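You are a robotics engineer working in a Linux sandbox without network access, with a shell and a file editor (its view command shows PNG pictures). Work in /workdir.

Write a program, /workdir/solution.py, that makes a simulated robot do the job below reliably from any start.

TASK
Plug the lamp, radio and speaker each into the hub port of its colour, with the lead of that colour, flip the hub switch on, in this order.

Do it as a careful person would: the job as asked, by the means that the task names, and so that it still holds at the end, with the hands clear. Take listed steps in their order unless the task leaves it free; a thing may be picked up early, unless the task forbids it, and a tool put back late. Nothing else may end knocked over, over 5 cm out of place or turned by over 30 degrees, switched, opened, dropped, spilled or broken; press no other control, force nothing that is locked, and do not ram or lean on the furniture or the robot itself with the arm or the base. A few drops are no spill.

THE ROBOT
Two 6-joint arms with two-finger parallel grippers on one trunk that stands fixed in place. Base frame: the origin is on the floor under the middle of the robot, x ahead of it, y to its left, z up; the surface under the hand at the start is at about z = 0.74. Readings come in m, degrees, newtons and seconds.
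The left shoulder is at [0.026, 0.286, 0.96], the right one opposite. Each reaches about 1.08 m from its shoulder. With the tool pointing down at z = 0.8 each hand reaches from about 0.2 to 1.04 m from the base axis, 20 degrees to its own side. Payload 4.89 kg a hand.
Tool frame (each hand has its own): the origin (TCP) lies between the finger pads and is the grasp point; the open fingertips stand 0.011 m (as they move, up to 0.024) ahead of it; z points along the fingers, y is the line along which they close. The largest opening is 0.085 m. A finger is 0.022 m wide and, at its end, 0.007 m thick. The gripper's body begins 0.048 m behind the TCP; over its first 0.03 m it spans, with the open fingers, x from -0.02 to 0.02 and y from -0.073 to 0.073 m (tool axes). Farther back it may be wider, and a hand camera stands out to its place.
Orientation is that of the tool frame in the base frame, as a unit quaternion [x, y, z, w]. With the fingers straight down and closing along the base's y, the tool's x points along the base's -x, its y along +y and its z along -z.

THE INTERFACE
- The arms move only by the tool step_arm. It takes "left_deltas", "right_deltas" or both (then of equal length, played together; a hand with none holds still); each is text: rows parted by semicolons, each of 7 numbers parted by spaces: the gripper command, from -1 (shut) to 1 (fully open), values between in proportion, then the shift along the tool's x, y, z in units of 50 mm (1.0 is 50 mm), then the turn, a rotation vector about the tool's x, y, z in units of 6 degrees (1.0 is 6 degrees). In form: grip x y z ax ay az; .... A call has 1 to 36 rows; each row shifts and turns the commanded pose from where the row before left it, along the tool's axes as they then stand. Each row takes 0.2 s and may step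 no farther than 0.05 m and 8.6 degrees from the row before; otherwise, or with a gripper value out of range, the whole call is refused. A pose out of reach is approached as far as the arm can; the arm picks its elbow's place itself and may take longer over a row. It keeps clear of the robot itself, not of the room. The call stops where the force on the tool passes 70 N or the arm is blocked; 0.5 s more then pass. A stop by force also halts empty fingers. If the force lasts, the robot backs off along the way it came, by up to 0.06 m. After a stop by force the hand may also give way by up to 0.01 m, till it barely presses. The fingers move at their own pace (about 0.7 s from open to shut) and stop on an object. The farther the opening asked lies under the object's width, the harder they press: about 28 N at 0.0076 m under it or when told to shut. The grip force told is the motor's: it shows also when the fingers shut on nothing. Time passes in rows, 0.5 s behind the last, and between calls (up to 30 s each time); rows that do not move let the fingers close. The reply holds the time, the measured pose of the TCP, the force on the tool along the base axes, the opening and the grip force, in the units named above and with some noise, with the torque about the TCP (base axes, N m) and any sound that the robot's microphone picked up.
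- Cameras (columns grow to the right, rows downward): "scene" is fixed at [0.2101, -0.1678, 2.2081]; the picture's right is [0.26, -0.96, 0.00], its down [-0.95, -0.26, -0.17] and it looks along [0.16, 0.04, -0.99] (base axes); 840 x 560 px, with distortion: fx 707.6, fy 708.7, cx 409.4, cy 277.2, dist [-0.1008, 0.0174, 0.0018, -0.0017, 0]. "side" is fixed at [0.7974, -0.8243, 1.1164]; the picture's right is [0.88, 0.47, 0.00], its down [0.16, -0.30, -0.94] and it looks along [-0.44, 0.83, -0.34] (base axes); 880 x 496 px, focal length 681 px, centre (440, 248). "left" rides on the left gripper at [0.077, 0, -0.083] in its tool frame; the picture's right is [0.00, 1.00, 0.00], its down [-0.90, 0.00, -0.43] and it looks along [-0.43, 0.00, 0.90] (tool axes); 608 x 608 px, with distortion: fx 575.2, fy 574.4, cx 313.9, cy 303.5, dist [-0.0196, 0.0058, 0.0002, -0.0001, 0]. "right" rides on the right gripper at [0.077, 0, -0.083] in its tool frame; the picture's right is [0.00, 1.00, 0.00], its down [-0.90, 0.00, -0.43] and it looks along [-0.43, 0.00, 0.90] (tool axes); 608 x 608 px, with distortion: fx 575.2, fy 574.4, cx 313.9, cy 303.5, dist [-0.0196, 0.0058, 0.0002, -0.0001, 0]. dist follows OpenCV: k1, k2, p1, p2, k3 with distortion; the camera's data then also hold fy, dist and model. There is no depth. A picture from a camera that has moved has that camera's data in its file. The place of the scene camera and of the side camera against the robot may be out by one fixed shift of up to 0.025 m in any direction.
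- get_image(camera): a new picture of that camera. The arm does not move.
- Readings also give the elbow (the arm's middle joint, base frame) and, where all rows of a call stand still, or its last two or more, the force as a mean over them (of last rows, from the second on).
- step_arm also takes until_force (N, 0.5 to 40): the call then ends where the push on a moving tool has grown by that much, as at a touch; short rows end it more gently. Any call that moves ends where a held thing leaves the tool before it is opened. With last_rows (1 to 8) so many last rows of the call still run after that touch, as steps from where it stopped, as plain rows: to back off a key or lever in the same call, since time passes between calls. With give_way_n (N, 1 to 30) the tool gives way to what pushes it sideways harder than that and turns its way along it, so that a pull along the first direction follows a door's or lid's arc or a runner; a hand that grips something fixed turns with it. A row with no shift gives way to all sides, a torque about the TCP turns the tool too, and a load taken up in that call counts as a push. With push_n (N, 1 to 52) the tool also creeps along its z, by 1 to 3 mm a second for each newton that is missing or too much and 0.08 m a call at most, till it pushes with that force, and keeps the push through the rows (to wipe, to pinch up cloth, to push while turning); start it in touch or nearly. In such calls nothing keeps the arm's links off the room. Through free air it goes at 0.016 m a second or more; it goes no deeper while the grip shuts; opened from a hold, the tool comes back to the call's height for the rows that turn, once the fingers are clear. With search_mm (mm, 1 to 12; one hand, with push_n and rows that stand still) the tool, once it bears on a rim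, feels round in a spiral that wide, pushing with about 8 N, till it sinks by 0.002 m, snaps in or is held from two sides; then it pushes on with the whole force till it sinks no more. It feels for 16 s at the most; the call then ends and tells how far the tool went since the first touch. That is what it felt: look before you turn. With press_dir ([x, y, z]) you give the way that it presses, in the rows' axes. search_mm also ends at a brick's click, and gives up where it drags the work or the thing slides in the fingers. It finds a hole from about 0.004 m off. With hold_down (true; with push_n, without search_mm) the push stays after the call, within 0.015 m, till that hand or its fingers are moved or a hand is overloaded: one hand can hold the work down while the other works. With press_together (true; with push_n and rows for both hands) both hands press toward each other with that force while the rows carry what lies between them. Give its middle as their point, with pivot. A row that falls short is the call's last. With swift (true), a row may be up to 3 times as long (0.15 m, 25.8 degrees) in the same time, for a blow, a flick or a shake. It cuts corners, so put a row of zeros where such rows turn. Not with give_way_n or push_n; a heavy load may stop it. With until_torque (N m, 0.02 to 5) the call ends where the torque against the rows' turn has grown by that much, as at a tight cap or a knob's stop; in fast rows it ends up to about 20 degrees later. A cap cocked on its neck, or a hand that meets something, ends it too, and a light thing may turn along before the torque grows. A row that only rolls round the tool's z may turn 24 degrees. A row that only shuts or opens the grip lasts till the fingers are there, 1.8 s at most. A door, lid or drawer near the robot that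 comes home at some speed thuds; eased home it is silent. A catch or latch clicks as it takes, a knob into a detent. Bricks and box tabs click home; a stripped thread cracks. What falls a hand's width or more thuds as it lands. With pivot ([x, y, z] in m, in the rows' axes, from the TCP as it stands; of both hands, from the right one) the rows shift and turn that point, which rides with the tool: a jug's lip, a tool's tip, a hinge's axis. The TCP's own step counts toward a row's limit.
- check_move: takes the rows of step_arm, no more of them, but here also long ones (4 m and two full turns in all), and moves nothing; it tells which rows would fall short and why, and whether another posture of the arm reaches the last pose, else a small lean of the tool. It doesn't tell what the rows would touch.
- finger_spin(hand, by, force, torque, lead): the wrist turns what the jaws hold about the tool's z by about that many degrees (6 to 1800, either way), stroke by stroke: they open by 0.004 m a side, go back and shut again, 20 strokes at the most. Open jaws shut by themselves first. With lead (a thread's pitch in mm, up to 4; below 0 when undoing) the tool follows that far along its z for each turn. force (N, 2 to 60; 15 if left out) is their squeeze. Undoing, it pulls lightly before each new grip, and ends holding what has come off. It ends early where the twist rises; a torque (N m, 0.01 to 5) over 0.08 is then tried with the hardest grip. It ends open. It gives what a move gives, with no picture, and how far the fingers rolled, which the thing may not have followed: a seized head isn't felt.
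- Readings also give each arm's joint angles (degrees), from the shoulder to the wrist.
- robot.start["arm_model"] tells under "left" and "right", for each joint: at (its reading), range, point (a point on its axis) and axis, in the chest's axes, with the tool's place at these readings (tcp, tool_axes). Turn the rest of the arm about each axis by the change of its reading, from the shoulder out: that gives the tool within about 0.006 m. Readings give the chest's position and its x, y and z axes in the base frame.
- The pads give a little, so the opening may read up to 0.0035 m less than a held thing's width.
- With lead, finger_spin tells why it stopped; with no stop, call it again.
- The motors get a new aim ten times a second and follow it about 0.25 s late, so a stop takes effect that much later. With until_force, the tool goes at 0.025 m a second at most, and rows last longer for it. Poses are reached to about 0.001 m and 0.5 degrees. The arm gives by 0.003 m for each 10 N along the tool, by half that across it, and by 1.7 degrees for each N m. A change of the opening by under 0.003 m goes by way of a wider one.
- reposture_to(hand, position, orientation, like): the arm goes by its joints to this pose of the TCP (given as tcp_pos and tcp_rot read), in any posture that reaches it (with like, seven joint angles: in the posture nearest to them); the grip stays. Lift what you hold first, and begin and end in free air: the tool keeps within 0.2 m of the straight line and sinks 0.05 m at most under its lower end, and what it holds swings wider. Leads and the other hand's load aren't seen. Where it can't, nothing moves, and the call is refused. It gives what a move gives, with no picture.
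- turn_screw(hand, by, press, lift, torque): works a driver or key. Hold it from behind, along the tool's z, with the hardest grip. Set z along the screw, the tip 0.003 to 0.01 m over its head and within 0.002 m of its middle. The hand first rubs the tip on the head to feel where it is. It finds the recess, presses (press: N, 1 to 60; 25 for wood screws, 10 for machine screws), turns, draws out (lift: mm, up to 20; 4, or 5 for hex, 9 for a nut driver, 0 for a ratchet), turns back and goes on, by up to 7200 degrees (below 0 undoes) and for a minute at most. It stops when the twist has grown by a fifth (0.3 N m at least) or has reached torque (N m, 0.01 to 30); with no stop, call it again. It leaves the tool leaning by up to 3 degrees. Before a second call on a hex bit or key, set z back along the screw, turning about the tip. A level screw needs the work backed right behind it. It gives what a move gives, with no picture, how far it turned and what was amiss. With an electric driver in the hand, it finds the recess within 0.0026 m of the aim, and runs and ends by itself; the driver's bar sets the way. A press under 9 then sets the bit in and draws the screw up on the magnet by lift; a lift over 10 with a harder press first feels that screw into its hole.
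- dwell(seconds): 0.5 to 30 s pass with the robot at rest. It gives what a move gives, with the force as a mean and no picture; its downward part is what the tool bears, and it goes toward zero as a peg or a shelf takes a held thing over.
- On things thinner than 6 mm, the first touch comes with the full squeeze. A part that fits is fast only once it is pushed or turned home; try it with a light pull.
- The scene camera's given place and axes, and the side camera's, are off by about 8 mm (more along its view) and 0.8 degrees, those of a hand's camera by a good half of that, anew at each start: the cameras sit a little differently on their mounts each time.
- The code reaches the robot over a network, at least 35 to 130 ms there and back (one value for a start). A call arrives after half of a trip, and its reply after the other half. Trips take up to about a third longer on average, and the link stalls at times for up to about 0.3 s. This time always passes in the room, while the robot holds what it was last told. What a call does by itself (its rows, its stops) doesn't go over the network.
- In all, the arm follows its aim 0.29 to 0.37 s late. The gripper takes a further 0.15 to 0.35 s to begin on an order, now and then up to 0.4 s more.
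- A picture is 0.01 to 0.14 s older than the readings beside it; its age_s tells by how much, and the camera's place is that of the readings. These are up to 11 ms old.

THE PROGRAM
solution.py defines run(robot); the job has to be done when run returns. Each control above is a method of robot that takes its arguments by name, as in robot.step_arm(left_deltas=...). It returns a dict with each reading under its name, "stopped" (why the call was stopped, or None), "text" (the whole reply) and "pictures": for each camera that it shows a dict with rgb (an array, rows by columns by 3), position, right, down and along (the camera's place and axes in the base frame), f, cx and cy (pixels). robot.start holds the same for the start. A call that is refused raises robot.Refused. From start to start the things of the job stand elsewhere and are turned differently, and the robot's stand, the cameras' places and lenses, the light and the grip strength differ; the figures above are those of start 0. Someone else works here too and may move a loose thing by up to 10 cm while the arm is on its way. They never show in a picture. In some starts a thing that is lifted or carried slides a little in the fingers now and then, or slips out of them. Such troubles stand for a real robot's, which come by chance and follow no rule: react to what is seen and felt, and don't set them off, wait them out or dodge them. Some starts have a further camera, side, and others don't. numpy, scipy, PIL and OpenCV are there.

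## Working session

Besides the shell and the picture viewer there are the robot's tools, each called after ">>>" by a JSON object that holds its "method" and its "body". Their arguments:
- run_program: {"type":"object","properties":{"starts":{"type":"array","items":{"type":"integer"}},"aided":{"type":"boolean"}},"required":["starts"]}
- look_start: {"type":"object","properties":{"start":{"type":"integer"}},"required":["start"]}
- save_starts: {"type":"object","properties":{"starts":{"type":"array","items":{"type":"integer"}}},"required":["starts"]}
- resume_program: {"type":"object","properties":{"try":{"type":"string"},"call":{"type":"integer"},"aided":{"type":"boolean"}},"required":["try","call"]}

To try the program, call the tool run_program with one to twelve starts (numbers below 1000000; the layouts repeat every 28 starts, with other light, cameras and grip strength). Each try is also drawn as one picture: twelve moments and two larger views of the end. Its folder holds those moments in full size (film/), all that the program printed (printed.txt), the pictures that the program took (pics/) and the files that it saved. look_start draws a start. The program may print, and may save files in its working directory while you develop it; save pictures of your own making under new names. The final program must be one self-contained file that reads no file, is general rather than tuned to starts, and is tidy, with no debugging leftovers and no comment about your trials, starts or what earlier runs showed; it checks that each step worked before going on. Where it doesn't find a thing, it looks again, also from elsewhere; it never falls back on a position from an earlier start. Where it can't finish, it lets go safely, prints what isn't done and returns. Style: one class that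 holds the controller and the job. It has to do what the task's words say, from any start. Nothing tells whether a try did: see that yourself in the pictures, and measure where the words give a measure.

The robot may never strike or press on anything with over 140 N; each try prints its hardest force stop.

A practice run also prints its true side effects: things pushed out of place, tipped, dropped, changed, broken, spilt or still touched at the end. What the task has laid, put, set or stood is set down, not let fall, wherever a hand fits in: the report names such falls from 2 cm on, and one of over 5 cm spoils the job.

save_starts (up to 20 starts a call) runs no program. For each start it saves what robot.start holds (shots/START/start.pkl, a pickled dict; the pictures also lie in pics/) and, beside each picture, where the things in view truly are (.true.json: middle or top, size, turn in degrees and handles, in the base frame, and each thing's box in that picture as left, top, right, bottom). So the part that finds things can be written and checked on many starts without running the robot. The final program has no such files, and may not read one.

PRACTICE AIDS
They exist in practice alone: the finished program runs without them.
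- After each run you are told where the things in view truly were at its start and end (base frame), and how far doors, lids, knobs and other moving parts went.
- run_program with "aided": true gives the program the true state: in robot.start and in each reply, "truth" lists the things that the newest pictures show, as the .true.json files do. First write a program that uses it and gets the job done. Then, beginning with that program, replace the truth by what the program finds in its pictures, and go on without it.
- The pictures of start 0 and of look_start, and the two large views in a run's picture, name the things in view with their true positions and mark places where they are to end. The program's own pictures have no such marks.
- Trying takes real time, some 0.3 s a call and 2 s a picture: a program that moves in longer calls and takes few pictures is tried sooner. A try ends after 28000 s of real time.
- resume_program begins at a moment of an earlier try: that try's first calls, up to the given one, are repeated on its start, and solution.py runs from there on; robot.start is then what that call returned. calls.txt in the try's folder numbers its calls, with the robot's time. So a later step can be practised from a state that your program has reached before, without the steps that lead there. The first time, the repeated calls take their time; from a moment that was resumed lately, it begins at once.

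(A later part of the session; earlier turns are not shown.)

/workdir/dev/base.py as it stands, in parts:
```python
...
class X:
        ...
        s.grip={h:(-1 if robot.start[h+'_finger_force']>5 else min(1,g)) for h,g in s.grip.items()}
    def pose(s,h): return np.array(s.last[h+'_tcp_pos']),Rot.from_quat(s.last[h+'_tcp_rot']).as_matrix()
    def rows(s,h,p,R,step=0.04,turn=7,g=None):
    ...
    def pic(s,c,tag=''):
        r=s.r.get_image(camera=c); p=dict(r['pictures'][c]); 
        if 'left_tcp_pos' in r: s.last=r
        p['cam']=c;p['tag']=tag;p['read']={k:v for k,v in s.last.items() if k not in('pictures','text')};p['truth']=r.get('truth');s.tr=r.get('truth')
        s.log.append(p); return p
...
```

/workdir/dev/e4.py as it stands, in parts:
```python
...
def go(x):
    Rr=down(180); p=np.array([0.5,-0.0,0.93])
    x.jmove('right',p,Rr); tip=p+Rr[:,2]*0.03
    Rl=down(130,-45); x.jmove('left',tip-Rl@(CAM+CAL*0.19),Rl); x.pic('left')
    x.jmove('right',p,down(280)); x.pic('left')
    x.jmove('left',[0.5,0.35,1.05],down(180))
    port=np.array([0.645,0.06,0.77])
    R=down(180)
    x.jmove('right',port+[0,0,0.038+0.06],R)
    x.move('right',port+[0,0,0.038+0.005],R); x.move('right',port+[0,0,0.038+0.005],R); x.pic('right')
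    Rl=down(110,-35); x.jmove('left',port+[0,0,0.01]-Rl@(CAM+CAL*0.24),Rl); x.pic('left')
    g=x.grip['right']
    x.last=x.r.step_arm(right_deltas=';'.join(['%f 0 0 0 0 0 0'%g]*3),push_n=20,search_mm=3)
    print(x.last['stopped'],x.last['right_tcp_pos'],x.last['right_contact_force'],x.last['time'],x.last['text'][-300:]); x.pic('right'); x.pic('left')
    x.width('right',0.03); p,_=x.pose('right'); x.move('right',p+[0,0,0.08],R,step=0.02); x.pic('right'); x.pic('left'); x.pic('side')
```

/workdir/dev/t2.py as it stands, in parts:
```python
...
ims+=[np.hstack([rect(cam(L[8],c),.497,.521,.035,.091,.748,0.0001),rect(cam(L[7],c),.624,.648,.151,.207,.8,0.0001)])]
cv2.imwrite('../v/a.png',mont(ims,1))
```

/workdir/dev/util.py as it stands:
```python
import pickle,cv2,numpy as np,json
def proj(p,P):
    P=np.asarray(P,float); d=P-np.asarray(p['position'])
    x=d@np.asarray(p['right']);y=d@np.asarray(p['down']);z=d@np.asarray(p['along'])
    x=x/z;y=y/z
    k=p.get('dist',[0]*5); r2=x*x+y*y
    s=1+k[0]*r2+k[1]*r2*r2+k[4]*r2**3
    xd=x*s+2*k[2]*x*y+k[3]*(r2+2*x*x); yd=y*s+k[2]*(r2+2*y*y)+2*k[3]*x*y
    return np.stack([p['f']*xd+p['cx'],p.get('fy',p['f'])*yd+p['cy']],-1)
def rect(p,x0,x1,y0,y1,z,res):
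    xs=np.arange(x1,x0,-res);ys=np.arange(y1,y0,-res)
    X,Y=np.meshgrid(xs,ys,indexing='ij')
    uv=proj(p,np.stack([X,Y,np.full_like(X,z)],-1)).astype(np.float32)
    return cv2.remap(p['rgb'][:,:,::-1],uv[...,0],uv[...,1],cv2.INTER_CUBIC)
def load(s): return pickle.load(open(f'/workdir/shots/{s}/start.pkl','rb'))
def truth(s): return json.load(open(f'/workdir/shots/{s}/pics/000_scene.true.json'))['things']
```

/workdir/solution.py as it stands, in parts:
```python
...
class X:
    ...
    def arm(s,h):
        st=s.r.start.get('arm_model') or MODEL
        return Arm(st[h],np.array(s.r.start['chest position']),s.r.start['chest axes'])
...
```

View /workdir/v/a.png

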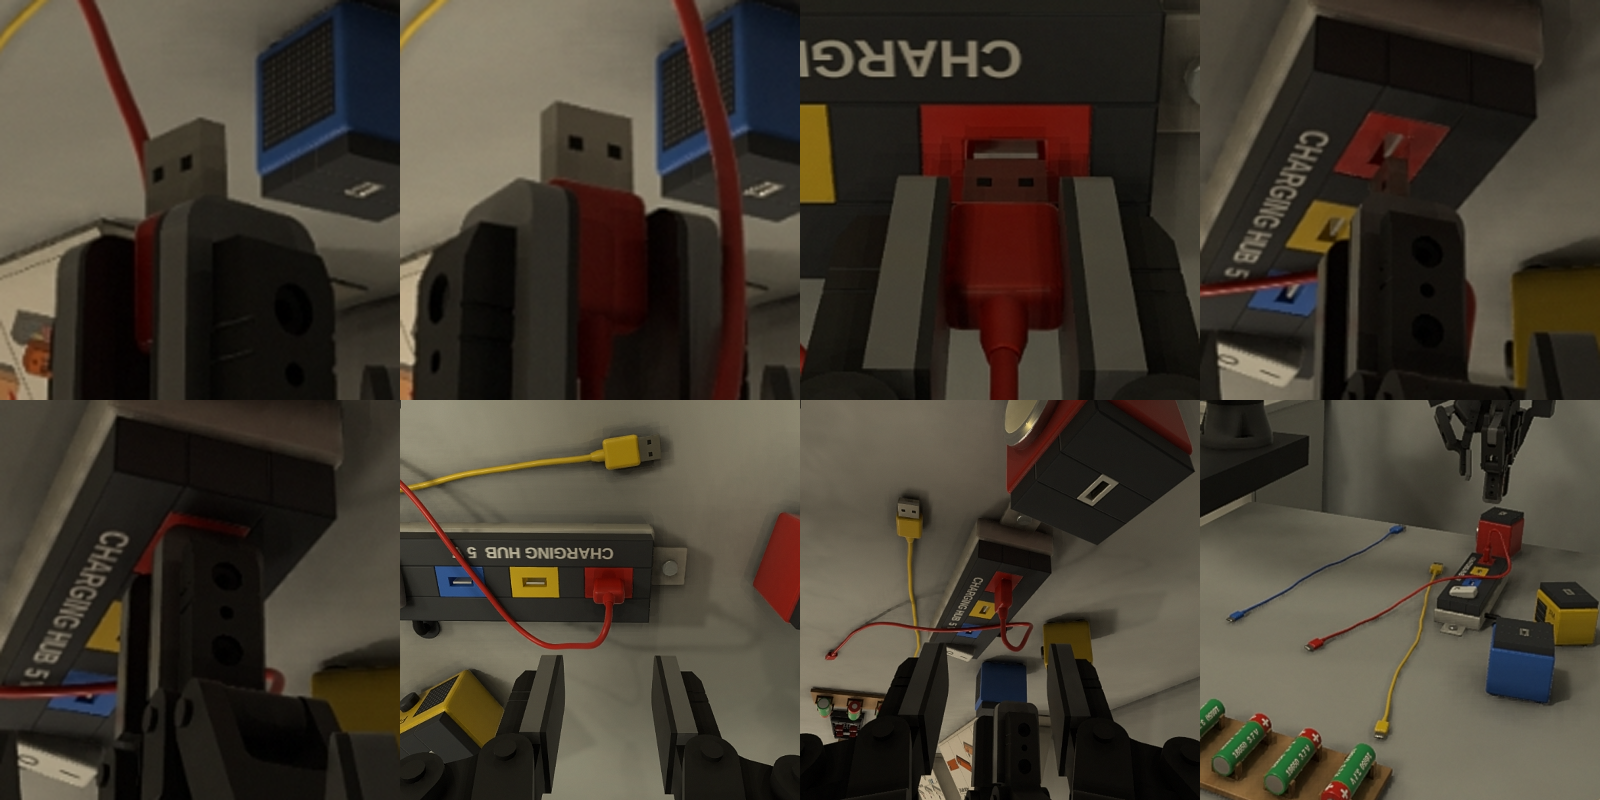

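```bash
cd /workdir/dev; cat > t4.py <<'E'
from util import *
from scipy.spatial.transform import Rotation as Rot
def plane(p,h,ax,off,a0,a1,z0,z1,res):
    r=p['read'];R=Rot.from_quat(r[h+'_tcp_rot']).as_matrix();t=np.array(r[h+'_tcp_pos'])
    A,Z=np.meshgrid(np.arange(a0,a1,res),np.arange(z0,z1,res))
    P=np.zeros(A.shape+(3,));P[...,ax]=A;P[...,1-ax]=off;P[...,2]=Z
    uv=proj(p,P@R.T+t).astype(np.float32)
    im=cv2.remap(p['rgb'][:,:,::-1],uv[...,0],uv[...,1],cv2.INTER_CUBIC)
    im=(255*(im/255.)**0.6).astype(np.uint8)
    st=0.01 if res<0.0003 else 0.02
    for a in np.arange(np.ceil(a0/st)*st,a1,st):
        u=int((a-a0)/res); im[::3,u]=(0,255,0); cv2.putText(im,'%d'%round(a*1e3),(u,12),0,0.35,(0,255,255))
    for z in np.arange(np.ceil(z0/st)*st,z1,st):
        v=int((z-z0)/res); im[v,::3]=(0,255,0); cv2.putText(im,'%d'%round(z*1e3),(0,v),0,0.35,(0,255,255))
    return im
L=pickle.load(open('../runs/006_start0/log.pkl','rb'))
a=plane(L[4],'left',1,-0.014,-0.08,0.08,-0.08,0.04,0.0002)
d=load(26);p=dict(d['pictures']['side']);p['read']=d
b=plane(p,'right',0,0,-0.13,0.13,-0.2,0.04,0.0004)
cv2.imwrite('../v/a.png',np.hstack([a[:600],b[:600]]))
E
python3 t4.py
```

```text
(no output)
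```

View /workdir/v/a.png

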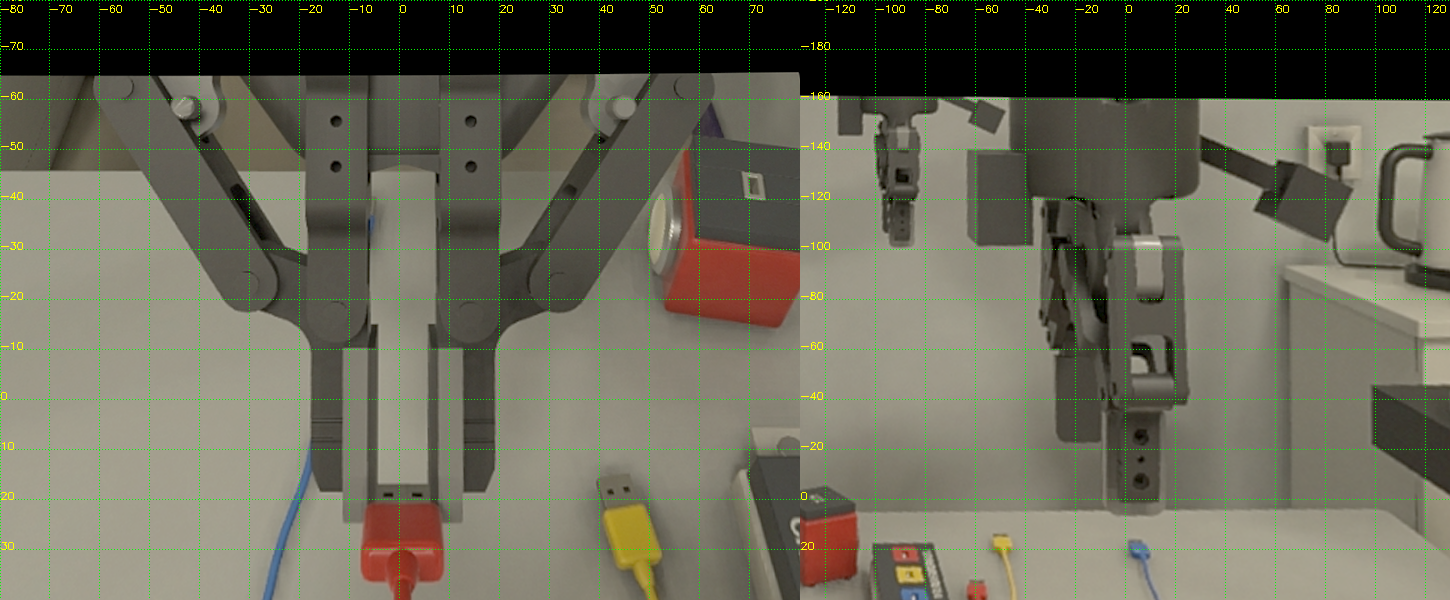

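```bash
cd /workdir; mkdir -p src; cat > src/p1_geometry.py <<'E'
# ---------------------------------------------------------------- geometry

def unit(v):
    v = np.asarray(v, float)
    return v / np.linalg.norm(v)


def turn(axis, by):
    """Rotation matrix about a unit axis."""
    x, y, z = axis
    k = np.array([[0, -z, y], [z, 0, -x], [-y, x, 0]])
    return np.eye(3) + np.sin(by) * k + (1 - np.cos(by)) * k @ k


def angle(u, v, axis):
    """Signed angle from u to v about a unit axis."""
    return np.arctan2(np.cross(u, v) @ axis, u @ v - (u @ axis) * (v @ axis))


def heading(degrees):
    return np.array([np.cos(np.radians(degrees)), np.sin(np.radians(degrees)), 0.0])


def bearing(v):
    return np.degrees(np.arctan2(v[1], v[0]))


def frame(origin, z, x):
    """4 x 4 pose with this z axis and its x axis as near to x as may be."""
    z = unit(z)
    x = unit(x - z * (np.asarray(x) @ z))
    pose = np.eye(4)
    pose[:3] = np.stack([x, np.cross(z, x), z, origin], 1)
    return pose


def motion(shift=(0, 0, 0), rotvec=(0, 0, 0)):
    pose = np.eye(4)
    pose[:3, :3] = cv2.Rodrigues(np.array(rotvec, float))[0]
    pose[:3, 3] = shift
    return pose


def rotvec_of(pose):
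    return Rotation.from_matrix(pose[:3, :3]).as_rotvec()


def inverse(pose):
    return np.linalg.inv(pose)


def place(pose, points):
    return np.asarray(points, float) @ pose[:3, :3].T + pose[:3, 3]


def shifted(pose, by):
    return motion(by) @ pose


def apart(a, b):
    """Distance in m and angle in degrees between two poses."""
    between = inverse(a) @ b
    return np.linalg.norm(between[:3, 3]), np.degrees(np.linalg.norm(rotvec_of(between)))


def pointing_down(origin, side, lean=0.0):
    """Tool pose with the camera toward the bearing `side` and the fingers leaning that way."""
    h, a = heading(side), np.radians(lean)
    return frame(origin, h * np.sin(a) - UP * np.cos(a), h * np.cos(a) + UP * np.sin(a))


def box_corners(low, high):
    return np.array(list(product(*zip(low, high))), float)


# ---------------------------------------------------------------- arm and gripper

def arm_from_model(model, chest, chest_axes):
    """The six joints of an arm in the base frame."""
    keep = [i for i, a in enumerate(model["axis"]) if np.linalg.norm(a) > 0.5]
    axes, tool = np.array(chest_axes), np.array(model["tool_axes"]) @ np.array(chest_axes)
    point = np.array(model["point"])[keep] @ axes + chest
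    axis = np.array([unit(a) for a in np.array(model["axis"])[keep] @ axes])
    tool = frame(np.array(model["tcp"]) @ axes + chest, tool[2], tool[0])
    wrist = point[5] + axis[5] * ((point[4] - point[5]) @ axis[5])
    return SimpleNamespace(
        at=np.radians(model["at"])[keep], limits=np.radians(model["range"])[keep], point=point, axis=axis,
        tool=tool, wrist=wrist, hand_length=(tool[:3, 3] - wrist) @ tool[:3, 2])


def forward(arm, joints):
    pose = np.eye(4)
    for point, axis, change in zip(arm.point, arm.axis, joints - arm.at):
        link = motion(rotvec=axis * change)
        link[:3, 3] = point - link[:3, :3] @ point
        pose = pose @ link
    return pose @ arm.tool


def solve_arm(arm, pose, margin=4.0):
    """Joint angles for a tool pose in the arm's starting posture, or None."""
    p, a, n = arm.point, arm.axis, arm.axis[1]
    wrist = pose[:3, 3] - pose[:3, 2] * arm.hand_length - p[0]
    offset = (arm.wrist - p[0]) @ n
    if np.hypot(*wrist[:2]) < abs(offset) + 0.1:
        return None

    def swing(v):
        return np.arctan2(v[1], v[0]) - np.arcsin(offset / np.hypot(*v[:2]))

    def flat(v):
        return v - n * (v @ n)

    d1 = (swing(wrist) - swing(arm.wrist - p[0])) * np.sign(a[0][2])
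    back = turn(a[0], -d1)
    wrist, rot = back @ wrist + p[0], back @ pose[:3, :3]
    across = np.cross(n, rot[:, 2])
    if np.linalg.norm(across) < 0.25:
        return None
    fifth = unit(across) * np.sign(np.cross(n, arm.tool[:3, 2]) @ a[4])
    goal = flat(wrist - fifth * ((arm.wrist - p[3]) @ a[4]) - p[1])
    upper, fore = flat(p[2] - p[1]), flat(p[3] - p[2])
    cosine = (goal @ goal - upper @ upper - fore @ fore) / (2 * np.linalg.norm(upper) * np.linalg.norm(fore))
    if abs(cosine) >= np.cos(np.radians(4 * margin)):
        return None
    bend = angle(upper, fore, n)
    d3 = np.sign(bend) * np.arccos(cosine) - bend
    d2 = angle(upper + turn(n, d3) @ fore, goal, n)
    pitch = angle(a[4], fifth, n)
    rot = turn(n, -pitch) @ rot
    d5 = angle(arm.tool[:3, 2], rot[:, 2], a[4])
    d6 = angle(arm.tool[:3, 0], turn(a[4], -d5) @ rot[:, 0], a[5])
    joints = arm.at + [d1, d2, d3 * np.sign(a[2] @ n), (pitch - d2 - d3) * np.sign(a[3] @ n), d5, d6]
    middle = arm.limits.mean(1)
    joints = middle + (joints - middle + np.pi) % (2 * np.pi) - np.pi
    room = np.minimum(joints - arm.limits[:, 0], arm.limits[:, 1] - joints)
    return joints if room.min() >= np.radians(margin) else None


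def fingertip(opening):
    """How far the fingertips stand ahead of the TCP; they swing on links."""
    link = 0.0573
    return 0.0243 - link + np.sqrt(link ** 2 - (opening / 2 - 0.005) ** 2)


def finger_boxes(opening):
    """Pads, their backs and the links of both fingers, as (low, high) in the tool frame."""
    half, tip = opening / 2, fingertip(opening)
    parts = [(0.011, 0.0, 0.007, 0.0375, 0.0), (0.008, 0.007, 0.0135, 0.0375, 0.005),
             (0.019, 0.0, 0.016, 0.060, 0.034), (0.014, 0.016, 0.033, 0.060, 0.040),
             (0.014, 0.020, 0.045, 0.080, 0.056), (0.014, 0.030, 0.057, 0.100, 0.072)]
    boxes = []
    for (wide, inner, outer, rear, front), sign in product(parts, (-1, 1)):
        ys = sorted((sign * (half + inner), sign * min(half + outer, 0.075)))
        boxes.append(((-wide, ys[0], tip - rear), (wide, ys[1], tip - front)))
    return boxes


def hand_points(opening):
    """Points all over the gripper, its camera and the wrist, in the tool frame."""
    points = []
    for low, high in finger_boxes(opening) + HAND_BOXES:
        spacing = 0.004 if high[2] > 0 else 0.009
        grid = [np.linspace(a, b, int((b - a) / spacing) + 2) for a, b in zip(low, high)]
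        block = np.stack(np.meshgrid(*grid), -1).reshape(-1, 3)
        points.append(block[np.any(np.isclose(block, low) | np.isclose(block, high), axis=1)])
    return np.vstack(points)


E
cat > src/p0_head.py <<'E'
"""Plug the lamp, the radio and the speaker into a USB hub, then switch the hub on."""
from itertools import product
from types import SimpleNamespace

import cv2
import numpy as np
from scipy.optimize import least_squares
from scipy.spatial.transform import Rotation

UP = np.array([0.0, 0.0, 1.0])
HANDS = ("left", "right")
MAX_OPENING = 0.085
HAND_BOXES = [((-0.020, -0.040, -0.100), (0.020, 0.040, -0.048)),
              ((-0.060, -0.040, -0.160), (0.045, 0.040, -0.080)),
              ((0.058, -0.020, -0.125), (0.105, 0.020, -0.072))]


E
cat > dev/collect.py <<'E'
import pickle,time
class C:
    def __init__(s,robot):
        s.robot=robot; st=robot.start; s.now=st
        s.arms={h:arm_from_model(st['arm_model'][h],np.array(st['chest position']),st['chest axes']) for h in HANDS}
        s.aim={h:s.pose(h) for h in HANDS}; s.log=[]; s.open={h:0.085 for h in HANDS}; s.tr={t['name']:t for t in st['truth']}; s.errs=[]
    def pose(s,h):
        p=np.eye(4); p[:3,:3]=Rotation.from_quat(s.now[h+'_tcp_rot']).as_matrix(); p[:3,3]=s.now[h+'_tcp_pos']; return p
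    def path(s,h,g,n=None):
        A=s.arms[h]; a=s.aim[h]; q0=solve_arm(A,a,0); q1=solve_arm(A,g,0)
        for k in ([n] if n else range(1,99)):
            P=[a]
            for i in range(1,k):
                p=forward(A,q0+(q1-q0)*i/k); P.append(p)
            P.append(g)
            if n or all(apart(u,v)[0]<0.048 and apart(u,v)[1]<8.4 for u,v in zip(P,P[1:])): return P
    def go(s,settle=1,**goals):
        n=max(len(s.path(h,g))-1 for h,g in goals.items())
        rows={}
        for h,g in goals.items():
            P=s.path(h,g,n)+[g]*settle
            rows[h]=[' '.join('%.5f'%v for v in [2*s.open[h]/0.085-1,*(inverse(u)@v)[:3,3]/0.05,*np.degrees(rotvec_of(inverse(u)@v))/6]) for u,v in zip(P,P[1:])]
        for i in range(0,n+settle,36):
            s.now=s.robot.step_arm(**{h+'_deltas':';'.join(r[i:i+36]) for h,r in rows.items()})
            if s.now['stopped']: print(s.now['stopped'])
        for h,g in goals.items():
            s.aim[h]=g; s.errs.append((h,n,((s.pose(h)-g)[:3,3]*1e3).round(1).tolist(),round(apart(s.pose(h),g)[1],2)))
    def pic(s,c,tag):
        r=s.robot.get_image(camera=c); p=dict(r['pictures'][c]); p['cam']=c;p['tag']=tag
        p['read']={k:v for k,v in s.now.items() if k not in('pictures','text')}; s.tr.update({t['name']:t for t in r['truth']}); p['truth']=dict(s.tr); s.log.append(p)
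    def viewpose(s,h,t,side,lean,d):
        g=pointing_down(np.zeros(3),side,lean); g[:3,3]=np.array(t)-g[:3,:3]@(np.array([0.077,0,-0.083])+d*unit([-.43,0,.9]))
        return g if solve_arm(s.arms[h],g) is not None else None
    def best(s,h,t,side,leans,d):
        for l in leans:
            g=s.viewpose(h,t,side,l,d)
            if g is not None: return g
def run(robot):
    c=C(robot); t0=time.time()
    try:
        hub=np.array(c.tr['hub switch']['centre'])+[0,0.08,-0.002]
        park={'left':pointing_down([0.42,0.36,1.05],180),'right':pointing_down([0.42,-0.45,1.05],180)}
        c.go(left=c.best('left',hub+[-0.04,0.12,-0.03],180,(20,10,0,-10),0.46),right=c.best('right',hub+[-0.04,-0.22,-0.03],180,(20,10,0,-10),0.46))
        c.pic('left','survey');c.pic('right','survey')
        for h,o in (('left','right'),('right','left')):
            c.go(**{o:park[o]})
            for side,leans in ((180,(-25,)),(100,(10,0,-10,20,30)),(180,(20,10,0,-10)),(260,(10,0,-10,20,30))):
                g=c.best(h,hub,side,leans,0.21)
                if g is not None: c.go(2,**{h:g}); c.pic(h,'cal')
            names=['red lamp','red lead usb-a plug','yellow lead usb-a plug'] if h=='left' else ['yellow radio','blue speaker','red lead usb-c plug','yellow lead usb-c plug','blue lead usb-c plug']
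            for n in names:
                if n not in c.tr: print('no',n); continue
                t=np.array(c.tr[n]['centre'])
                if 'plug' in n:
                    g=c.best(h,t,90 if h=='left' else 270,(0,),0.22)
                else: g=c.best(h,t+[0,0,0.028],180,(0,-10,-20),0.2)
                if g is not None: c.go(**{h:g}); c.pic(h,n)
        print(time.time()-t0,c.now['time'])
        g=c.aim['right']; out=[]
        for i in range(4):
            e=(g-c.pose('right'))[:3,3]; c.go(0,right=shifted(c.aim['right'],e)); out.append(((c.pose('right')-g)[:3,3]*1e3).round(1).tolist())
        print(out)
        print(np.std([e[2] for e in c.errs],axis=0),np.mean([e[2] for e in c.errs],axis=0),[e[3] for e in c.errs])
    finally: pickle.dump(c.log,open('log.pkl','wb'))
E
cat src/p0_head.py src/p1_geometry.py dev/collect.py > solution.py; cat > dev/t5.py <<'E'
exec(open('../solution.py').read())
import pickle
d=pickle.load(open('../shots/0/start.pkl','rb'))
A=arm_from_model(d['arm_model']['left'],np.array(d['chest position']),d['chest axes'])
g=pointing_down([0.5955,0.02,0.8544],180,-25);q=solve_arm(A,g);print(np.degrees(q),apart(forward(A,q),g),len(hand_points(0.02)))
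E
cd dev; python3 t5.py
```

```text
[ 29.60336095  30.68263012 106.86117066 159.612538   102.05287941
  27.24377906] (np.float64(0.00010801084635212001), np.float64(0.0038847188461990567)) 2286
```

>>> {"method": "run_program", "body": {"starts": [4,19,26], "aided": true}}

```text
start 4: the program ran to its end; ended at 62 s after 41 calls; force stops 0; side effects: none; picture: runs/009_start4/film.png
truly, at the start (base frame, m): short red lead middle [0.673, 0.044, 0.743]; red lead usb-a plug middle [0.724, 0.232, 0.744], turned 165.0 degrees; red lead usb-c plug middle [0.623, -0.141, 0.743], turned -12.0 degrees; short yellow lead middle [0.664, 0.026, 0.744]; yellow lead usb-a plug middle [0.653, 0.22, 0.744], turned -175.0 degrees; yellow lead usb-c plug middle [0.698, -0.162, 0.743], turned 11.0 degrees; short blue lead middle [0.666, -0.033, 0.742]; blue lead usb-a plug middle [0.702, 0.152, 0.747], turned -175.0 degrees; blue lead usb-c plug middle [0.619, -0.217, 0.743], turned -12.0 degrees; hub switch middle [0.745, -0.01, 0.772], turned to -12.0 degrees (shut -12.0, open 12.0); green cell middle [0.613, -0.36, 0.761], turned -90.0 degrees; green cell middle [0.658, -0.36, 0.761], turned 90.0 degrees; red lamp middle [0.831, 0.113, 0.77], turned -97.0 degrees; green cell middle [0.703, -0.36, 0.761], turned 90.0 degrees; cell rest middle [0.68, -0.36, 0.75], turned -90.0 degrees; green cell middle [0.748, -0.36, 0.761], turned -90.0 degrees
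truly, at the end (base frame, m): short red lead middle [0.673, 0.044, 0.743]; red lead usb-a plug middle [0.724, 0.232, 0.744], turned 165.0 degrees; red lead usb-c plug middle [0.623, -0.141, 0.743], turned -12.0 degrees; short yellow lead middle [0.664, 0.026, 0.744]; yellow lead usb-a plug middle [0.653, 0.22, 0.744], turned -175.0 degrees; yellow lead usb-c plug middle [0.698, -0.162, 0.743], turned 11.0 degrees; short blue lead middle [0.666, -0.033, 0.742]; blue lead usb-a plug middle [0.702, 0.152, 0.747], turned -175.0 degrees; blue lead usb-c plug middle [0.619, -0.217, 0.743], turned -12.0 degrees; hub switch middle [0.745, -0.01, 0.772], turned to -12.0 degrees (shut -12.0, open 12.0); green cell middle [0.613, -0.36, 0.761], turned -90.0 degrees; green cell middle [0.658, -0.36, 0.761], turned 90.0 degrees; cell rest middle [0.68, -0.36, 0.75], turned -90.0 degrees; green cell middle [0.703, -0.36, 0.761], turned 90.0 degrees; green cell middle [0.748, -0.36, 0.761], turned -90.0 degrees; blue speaker middle [0.839, -0.178, 0.769], turned -93.0 degrees
truly, parts that move: hub switch turns from -12 (shut) to 12 (open) degrees: -12 at the start, -12 to -12 on the way, -12 at the end
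86.57365441322327 57.6
[[0.3, 0.1, -0.2], [0.2, 0.1, -0.2], [0.2, 0.1, -0.2], [0.2, 0.1, -0.2]]
[0.93873992 1.20147479 1.12768199] [-0.10416667  0.025       0.35      ] [np.float64(0.26), np.float64(0.12), np.float64(0.16), np.float64(0.12), np.float64(0.17), np.float64(0.23), np.float64(0.16), np.float64(0.36), np.float64(0.11), np.float64(0.2), np.float64(0.0), np.float64(0.33), np.float64(0.13), np.float64(0.26), np.float64(0.16), np.float64(0.11), np.float64(0.16), np.float64(0.24), np.float64(0.24), np.float64(0.14), np.float64(0.18), np.float64(0.18), np.float64(0.18), np.float64(0.18)]

start 19: the program ran to its end; ended at 59 s after 41 calls; force stops 0; side effects: none; picture: runs/009_start19/film.png
truly, at the start (base frame, m): short red lead middle [0.697, 0.152, 0.742]; red lead usb-a plug middle [0.722, 0.344, 0.744], turned 173.0 degrees; red lead usb-c plug middle [0.627, -0.015, 0.743], turned -47.0 degrees; short yellow lead middle [0.702, 0.053, 0.742]; yellow lead usb-a plug middle [0.718, 0.248, 0.744], turned 175.0 degrees; yellow lead usb-c plug middle [0.685, -0.138, 0.743], turned -5.0 degrees; short blue lead middle [0.545, 0.098, 0.742]; blue lead usb-a plug middle [0.484, 0.284, 0.744], turned -162.0 degrees; blue lead usb-c plug middle [0.604, -0.085, 0.743], turned 18.0 degrees; hub switch middle [0.745, 0.09, 0.772], turned to -12.0 degrees (shut -12.0, open 12.0); green cell middle [0.613, -0.26, 0.761], turned -90.0 degrees; green cell middle [0.658, -0.26, 0.761], turned 90.0 degrees; green cell middle [0.703, -0.26, 0.761], turned 90.0 degrees; cell rest middle [0.68, -0.26, 0.75], turned -90.0 degrees; red lamp middle [0.825, 0.297, 0.77], turned -94.0 degrees; green cell middle [0.748, -0.26, 0.761], turned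 -90.0 degrees
truly, at the end (base frame, m): short red lead middle [0.697, 0.152, 0.742]; red lead usb-a plug middle [0.722, 0.344, 0.744], turned 173.0 degrees; red lead usb-c plug middle [0.627, -0.015, 0.743], turned -47.0 degrees; short yellow lead middle [0.702, 0.053, 0.742]; yellow lead usb-a plug middle [0.718, 0.248, 0.744], turned 175.0 degrees; yellow lead usb-c plug middle [0.685, -0.138, 0.743], turned -5.0 degrees; short blue lead middle [0.545, 0.098, 0.742]; blue lead usb-a plug middle [0.484, 0.284, 0.744], turned -162.0 degrees; blue lead usb-c plug middle [0.604, -0.085, 0.743], turned 18.0 degrees; hub switch middle [0.745, 0.09, 0.772], turned to -12.0 degrees (shut -12.0, open 12.0); green cell middle [0.613, -0.26, 0.761], turned -90.0 degrees; yellow radio middle [0.742, -0.017, 0.766], turned -91.0 degrees; green cell middle [0.658, -0.26, 0.761], turned 90.0 degrees; cell rest middle [0.68, -0.26, 0.75], turned -90.0 degrees; green cell middle [0.703, -0.26, 0.761], turned 90.0 degrees; green cell middle [0.748, -0.26, 0.761], turned -90.0 degrees
truly, parts that move: hub switch turns from -12 (shut) to 12 (open) degrees: -12 at the start, -12 to -12 on the way, -12 at the end
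84.87553572654724 55.3
[[1.0, -0.6, 1.8], [0.1, -0.1, -0.0], [0.3, -0.1, 0.7], [0.3, -0.1, -0.3]]
[0.97307502 0.76156591 0.84507355] [-0.025       0.07916667 -0.14583333] [np.float64(0.12), np.float64(0.29), np.float64(0.26), np.float64(0.31), np.float64(0.16), np.float64(0.24), np.float64(0.23), np.float64(0.2), np.float64(0.24), np.float64(0.14), np.float64(0.16), np.float64(0.24), np.float64(0.15), np.float64(0.16), np.float64(0.32), np.float64(0.16), np.float64(0.16), np.float64(0.2), np.float64(0.23), np.float64(0.16), np.float64(0.16), np.float64(0.16), np.float64(0.16), np.float64(0.16)]

start 26: the program ran to its end; ended at 60 s after 41 calls; force stops 0; side effects: none; picture: runs/009_start26/film.png
truly, at the start (base frame, m): short red lead middle [0.667, -0.042, 0.742]; red lead usb-a plug middle [0.641, 0.152, 0.744], turned -172.0 degrees; red lead usb-c plug middle [0.693, -0.233, 0.743], turned 8.0 degrees; short yellow lead middle [0.622, 0.054, 0.742]; yellow lead usb-a plug middle [0.607, 0.249, 0.744], turned -176.0 degrees; yellow lead usb-c plug middle [0.637, -0.138, 0.743], turned 4.0 degrees; short blue lead middle [0.512, 0.039, 0.742]; blue lead usb-a plug middle [0.497, 0.234, 0.744], turned -176.0 degrees; blue lead usb-c plug middle [0.526, -0.153, 0.743], turned 4.0 degrees; hub switch middle [0.695, 0.04, 0.772], turned to -12.0 degrees (shut -12.0, open 12.0); green cell middle [0.653, -0.31, 0.761], turned 90.0 degrees; green cell middle [0.608, -0.31, 0.761], turned 90.0 degrees; green cell middle [0.698, -0.31, 0.761], turned -90.0 degrees; cell rest middle [0.63, -0.31, 0.75], turned -90.0 degrees; green cell middle [0.563, -0.31, 0.761], turned -90.0 degrees; red lamp middle [0.759, 0.2, 0.77], turned -117.0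 degrees
truly, at the end (base frame, m): short red lead middle [0.667, -0.042, 0.742]; red lead usb-a plug middle [0.641, 0.152, 0.744], turned -172.0 degrees; red lead usb-c plug middle [0.693, -0.233, 0.743], turned 8.0 degrees; short yellow lead middle [0.622, 0.054, 0.742]; yellow lead usb-a plug middle [0.607, 0.249, 0.744], turned -176.0 degrees; yellow lead usb-c plug middle [0.637, -0.138, 0.743], turned 4.0 degrees; short blue lead middle [0.512, 0.039, 0.742]; blue lead usb-a plug middle [0.497, 0.234, 0.744], turned -176.0 degrees; blue lead usb-c plug middle [0.526, -0.153, 0.743], turned 4.0 degrees; hub switch middle [0.695, 0.04, 0.772], turned to -12.0 degrees (shut -12.0, open 12.0); green cell middle [0.563, -0.31, 0.761], turned -90.0 degrees; green cell middle [0.608, -0.31, 0.761], turned 90.0 degrees; yellow radio middle [0.645, -0.042, 0.764], turned -88.0 degrees; cell rest middle [0.63, -0.31, 0.75], turned -90.0 degrees; green cell middle [0.653, -0.31, 0.761], turned 90.0 degrees; green cell middle [0.698, -0.31, 0.761], turned -90.0 degrees
truly, parts that move: hub switch turns from -12 (shut) to 12 (open) degrees: -12 at the start, -12 to -12 on the way, -12 at the end
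86.29386115074158 56.1
[[0.0, -0.1, -0.0], [-0.1, -0.6, -0.9], [-0.1, 0.6, 0.2], [0.1, -0.3, 0.3]]
[0.72942852 0.63157651 0.68057114] [ 0.20416667 -0.46666667 -0.4375    ] [np.float64(0.27), np.float64(0.37), np.float64(0.16), np.float64(0.27), np.float64(0.26), np.float64(0.14), np.float64(0.15), np.float64(0.43), np.float64(0.4), np.float64(0.47), np.float64(0.16), np.float64(0.12), np.float64(0.14), np.float64(0.21), np.float64(0.12), np.float64(0.32), np.float64(0.16), np.float64(0.3), np.float64(0.2), np.float64(0.3), np.float64(0.2), np.float64(0.2), np.float64(0.2), np.float64(0.2)]
```

```bash
cd /workdir; cat > dev/mont.py <<'E'
import sys,pickle,cv2,numpy as np,glob
def mont(ims,cols=3,size=None):
    if size: ims=[cv2.resize(i,(int(i.shape[1]*size/i.shape[0]),size),interpolation=cv2.INTER_AREA) for i in ims]
    H=max(i.shape[0] for i in ims);W=max(i.shape[1] for i in ims)
    ims=[np.pad(i,((0,H-i.shape[0]),(0,W-i.shape[1]),(0,0))) for i in ims]
    while len(ims)%cols: ims.append(ims[0]*0)
    return np.vstack([np.hstack(ims[i:i+cols]) for i in range(0,len(ims),cols)])
def rundir(r):
    a=str(r).split('_'); return sorted(glob.glob(f'/workdir/runs/{int(a[0]):03d}_start'+(a[1] if len(a)>1 else '*')))[0]
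def getlog(r): return pickle.load(open(rundir(r)+'/log.pkl','rb'))
if __name__=='__main__':
    ims=[]
    for r in sys.argv[1].split(','):
        L=getlog(r)
        for i in eval(sys.argv[2]) if sys.argv[2]!='all' else range(len(L)):
            im=L[i]['rgb'][:,:,::-1].copy(); cv2.putText(im,f"{i} {L[i]['cam']} {L[i]['tag']}",(5,25),0,0.8,(0,255,255),2); ims.append(im)
    cv2.imwrite('/workdir/v/a.png',mont(ims,int(sys.argv[3]) if len(sys.argv)>3 else 3,int(sys.argv[4]) if len(sys.argv)>4 else None))
E
python3 dev/mont.py 9_4,9_19,9_26 '[0,1,-3,-2]' 4 420
```

```text
(no output)
```

View /workdir/v/a.png

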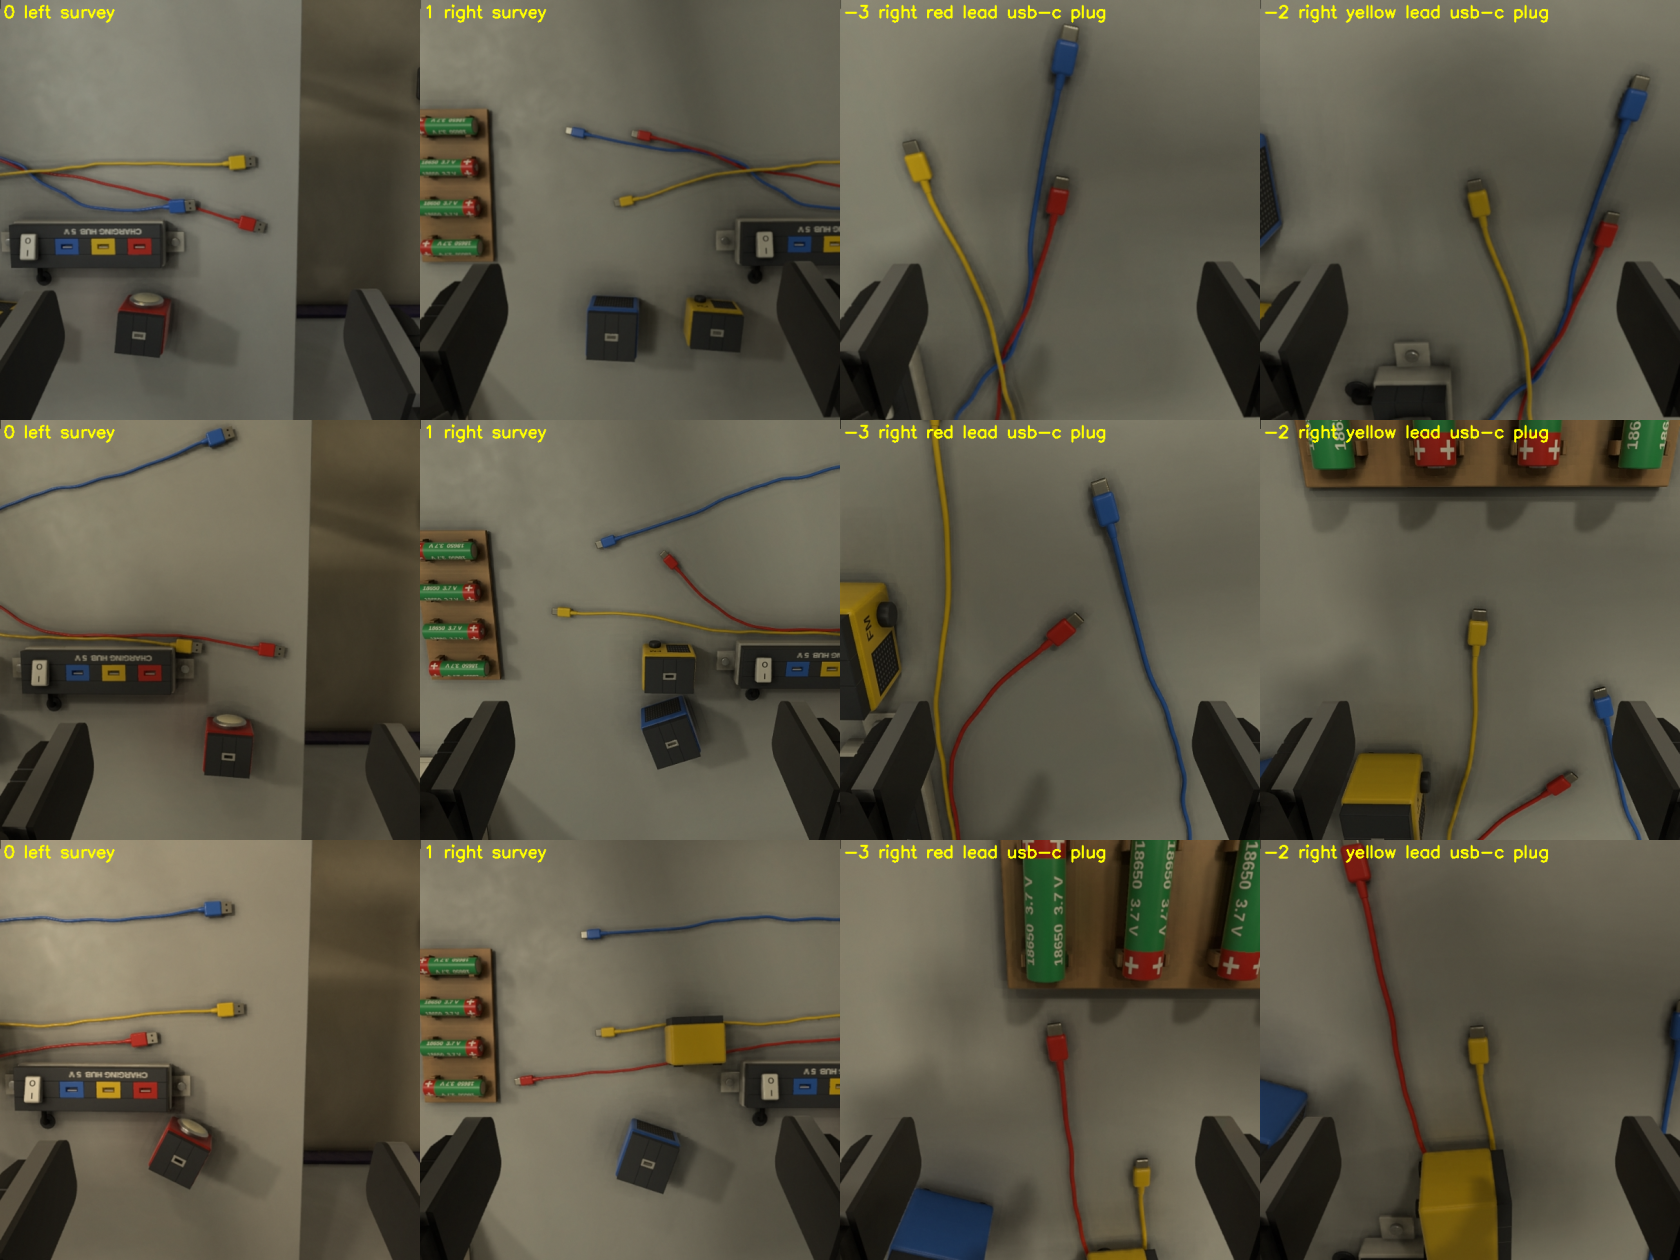

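```bash
cd /workdir; cat > src/p2_pictures.py <<'E'
# ---------------------------------------------------------------- pictures

def make_view(picture, correction=np.eye(4)):
    """A picture with its camera, scaled so that the grey table comes out neutral and about 1."""
    rgb = picture["rgb"].astype(np.float32)
    sample = rgb[::4, ::4].reshape(-1, 3)
    bright = sample.max(1)
    grey = sample[(sample.min(1) > 0.68 * bright) & (bright > 0.6 * np.percentile(bright, 85))]
    white = np.median(grey, axis=0) if len(grey) > 200 else np.full(3, 110.0)
    image = (rgb / white).astype(np.float32)
    hue, saturation, value = cv2.split(cv2.cvtColor(cv2.GaussianBlur(image, (0, 0), 0.7), cv2.COLOR_RGB2HSV))
    masks = {name: (np.abs((hue - c.hue + 180) % 360 - 180) < c.spread) & (saturation > c.saturation)
             & (value * saturation > 0.16) for name, c in COLOURS.items()}
    told = frame(picture["position"], picture["along"], picture["right"])
    return SimpleNamespace(
        image=image, masks=masks, value=value, saturation=saturation, told=told, pose=told @ correction,
        focal=np.array([picture["f"], picture.get("fy", picture["f"])]),
        centre=np.array([picture["cx"], picture["cy"]]),
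        dist=np.array(picture.get("dist", np.zeros(5)), float), blind=np.zeros(value.shape, bool))


def project(view, points, pose=None):
    local = place(inverse(view.pose if pose is None else pose), points)
    depth = np.maximum(local[..., 2], 1e-3)
    x, y = np.clip(local[..., 0] / depth, -1.5, 1.5), np.clip(local[..., 1] / depth, -1.5, 1.5)
    k1, k2, p1, p2, k3 = view.dist
    r2 = x * x + y * y
    radial = 1 + r2 * (k1 + r2 * (k2 + r2 * k3))
    bent = [x * radial + 2 * p1 * x * y + p2 * (r2 + 2 * x * x), y * radial + p1 * (r2 + 2 * y * y) + 2 * p2 * x * y]
    return np.stack(bent, -1) * view.focal + view.centre


def rays(view, pixels):
    flat = ((np.asarray(pixels, float) - view.centre) / view.focal).reshape(-1, 1, 2)
    flat = cv2.undistortPoints(flat, np.eye(3), view.dist).reshape(-1, 2)
    return np.column_stack([flat, np.ones(len(flat))]) @ view.pose[:3, :3].T


def on_level(view, pixels, height):
    """Where the rays through these pixels meet a level plane."""
    ray, eye = rays(view, pixels), view.pose[:3, 3]
    return eye + ray * ((height - eye[2]) / np.minimum(ray[:, 2], -1e-3))[:, None]


def sample(layer, pixels, outside=0.0):
    """Interpolated values of a picture layer at any array of pixels."""
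    pixels = np.asarray(pixels, np.float32)
    grid = pixels if pixels.ndim == 3 else pixels.reshape(-1, 1, 2)
    values = cv2.remap(layer.astype(np.float32), grid, None, cv2.INTER_LINEAR, borderValue=(outside,) * 3)
    return values.reshape(pixels.shape[:-1] + layer.shape[2:])


def level_grid(centre, half, step):
    """Points of a level square; the first index runs along x, the second along y."""
    span = np.arange(-half, half + step / 2, step)
    return np.stack(np.meshgrid(span, span, [0.0], indexing="ij"), -1)[:, :, 0] + centre


def outline_mask(view, solids):
    """The pixels that convex solids cover."""
    mask = np.zeros(view.value.shape, np.uint8)
    for points in solids:
        if place(inverse(view.pose), points)[:, 2].min() > 0.01:
            cv2.fillConvexPoly(mask, cv2.convexHull(np.round(project(view, points)).astype(np.int32)), 1)
    return mask > 0


def disc(radius):
    return cv2.getStructuringElement(cv2.MORPH_ELLIPSE, (2 * int(round(radius)) + 1,) * 2)


def grown(mask, radius):
    return cv2.dilate(mask.astype(np.uint8), disc(radius)) > 0


def opened(mask, radius):
    return cv2.morphologyEx(mask.astype(np.uint8), cv2.MORPH_OPEN, disc(radius)) > 0


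def closed(mask, radius):
    return cv2.morphologyEx(mask.astype(np.uint8), cv2.MORPH_CLOSE, disc(radius)) > 0


def blobs(mask, least=1):
    count, labels, stats, _ = cv2.connectedComponentsWithStats(mask.astype(np.uint8))
    return [labels == i for i in range(1, count) if stats[i, cv2.CC_STAT_AREA] >= least]


def tint(view, colour):
    """How strongly each pixel shows this colour; any grey gives zero."""
    return view.image @ np.array(COLOURS[colour].mix, np.float32)


def find_edges(layer, pixels, normals, reach, least):
    """Along each outward normal, how far off the layer falls most steeply, and whether it falls clearly."""
    steps = np.arange(-reach - 3, reach + 3.01, 0.5)
    profile = sample(layer, pixels[:, None] + steps[None, :, None] * normals[:, None])
    slope = -gaussian_filter1d(profile, 1.6, axis=1, order=1)
    rows, inner = np.arange(len(pixels)), slice(6, len(steps) - 6)
    best = 6 + np.argmax(slope[:, inner] * (1 - 0.3 * (steps[inner] / reach) ** 2), axis=1)
    before, peak, after = slope[rows, best - 1], slope[rows, best], slope[rows, best + 1]
    nudge = np.clip((before - after) / (2 * np.minimum(before - 2 * peak + after, -1e-9)), -1, 1)
    inside, outside = profile[rows, best - 5], profile[rows, best + 5]
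    return steps[best] + 0.5 * nudge, (inside - outside > least) & (outside < 0.6 * inside)


def rim_points(half_x, half_y, each=12):
    """Points on the sides of a level rectangle and their outward directions."""
    along = np.linspace(-0.75, 0.75, each)[:, None]
    sides = np.array([[1, 0, 0], [0, 1, 0], [-1, 0, 0], [0, -1, 0]], float)
    points = [(out + along * np.cross(UP, out)) * [half_x, half_y, 0] for out in sides]
    return np.vstack(points), np.repeat(sides, each, axis=0)


def rim_edges(view, layer, points, outward, reach, least):
    """Measured edge pixels for the rim of a level shape, their normals and which of them are good."""
    pixels = project(view, points)
    tangent = project(view, points + 1e-4 * np.cross(UP, outward)) - pixels
    normals = tangent[:, ::-1] * [1, -1] / np.linalg.norm(tangent, axis=1)[:, None]
    normals *= np.sign(np.sum(normals * (project(view, points + 1e-4 * outward) - pixels), axis=1))[:, None]
    offset, good = find_edges(layer, pixels, normals, reach, least)
    return pixels + offset[:, None] * normals, normals, good & (sample(view.blind, pixels, 1.0) < 0.1)


E
cat > src/p0_head.py <<'E'
"""Plug the lamp, the radio and the speaker into a USB hub, then switch the hub on."""
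from itertools import product
from types import SimpleNamespace

import cv2
import numpy as np
from scipy.ndimage import gaussian_filter1d
from scipy.optimize import least_squares
from scipy.spatial.transform import Rotation

UP = np.array([0.0, 0.0, 1.0])
HANDS = ("left", "right")
MAX_OPENING = 0.085
HAND_BOXES = [((-0.020, -0.040, -0.100), (0.020, 0.040, -0.048)),
              ((-0.060, -0.040, -0.160), (0.045, 0.040, -0.080)),
              ((0.058, -0.020, -0.125), (0.105, 0.020, -0.072))]

COLOURS = {"red": SimpleNamespace(hue=0, spread=14, saturation=0.42, mix=(1.0, -0.8, -0.2)),
           "yellow": SimpleNamespace(hue=47, spread=11, saturation=0.5, mix=(0.4, 0.6, -1.0)),
           "blue": SimpleNamespace(hue=220, spread=15, saturation=0.42, mix=(-0.8, -0.2, 1.0))}


E
cat > dev/lib.py <<'E'
import glob,pickle,json,sys,time
for f in sorted(glob.glob('/workdir/src/p*.py')): exec(compile(open(f).read(),f,'exec'))
from mont import mont,getlog,rundir
def load(s): return pickle.load(open(f'/workdir/shots/{s}/start.pkl','rb'))
def truth(s): return {t['name']:t for t in json.load(open(f'/workdir/shots/{s}/pics/000_scene.true.json'))['things']}
def show(ims,cols=3,size=None): cv2.imwrite('/workdir/v/a.png',mont(ims,cols,size))
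def bgr(v): return np.ascontiguousarray(np.clip(v.image[...,::-1]*120,0,255).astype(np.uint8))
np.set_printoptions(suppress=True,linewidth=170,precision=4)
E
cat > dev/t6.py <<'E'
from lib import *
H=np.zeros((100,360));vals={c:[] for c in COLOURS};W=[]
for s in range(28):
    d=load(s)
    for c in ('left','right'):
        v=make_view(d['pictures'][c]); hsv=cv2.cvtColor(cv2.GaussianBlur(v.image,(0,0),0.7),cv2.COLOR_RGB2HSV)
        W.append(np.median(d['pictures'][c]['rgb']/np.maximum(v.image,1e-6),axis=(0,1)))
        m=hsv[...,1]*hsv[...,2]>0.12
        H+=np.histogram2d(hsv[...,1][m],(hsv[...,0][m]+60)%360,bins=(100,360),range=((0,1),(0,360)))[0]
im=cv2.applyColorMap((np.log1p(H)/np.log1p(H.max())*255).astype(np.uint8)[::-1],cv2.COLORMAP_JET)
im=cv2.resize(im,None,fx=4,fy=3,interpolation=cv2.INTER_NEAREST)
for c in COLOURS.values(): cv2.rectangle(im,((c.hue+60-c.spread)*4,0),((c.hue+60+c.spread)*4,int(300-c.saturation*300)),(255,255,255))
W=np.array(W);print(W.min(0),W.max(0),(W[:,2]/W[:,0]).min(),(W[:,2]/W[:,0]).max())
cv2.imwrite('../v/a.png',im)
E
cd dev; python3 t6.py
```

```text
[87. 82. 68.] [152. 149. 124.] 0.688 1.0
```

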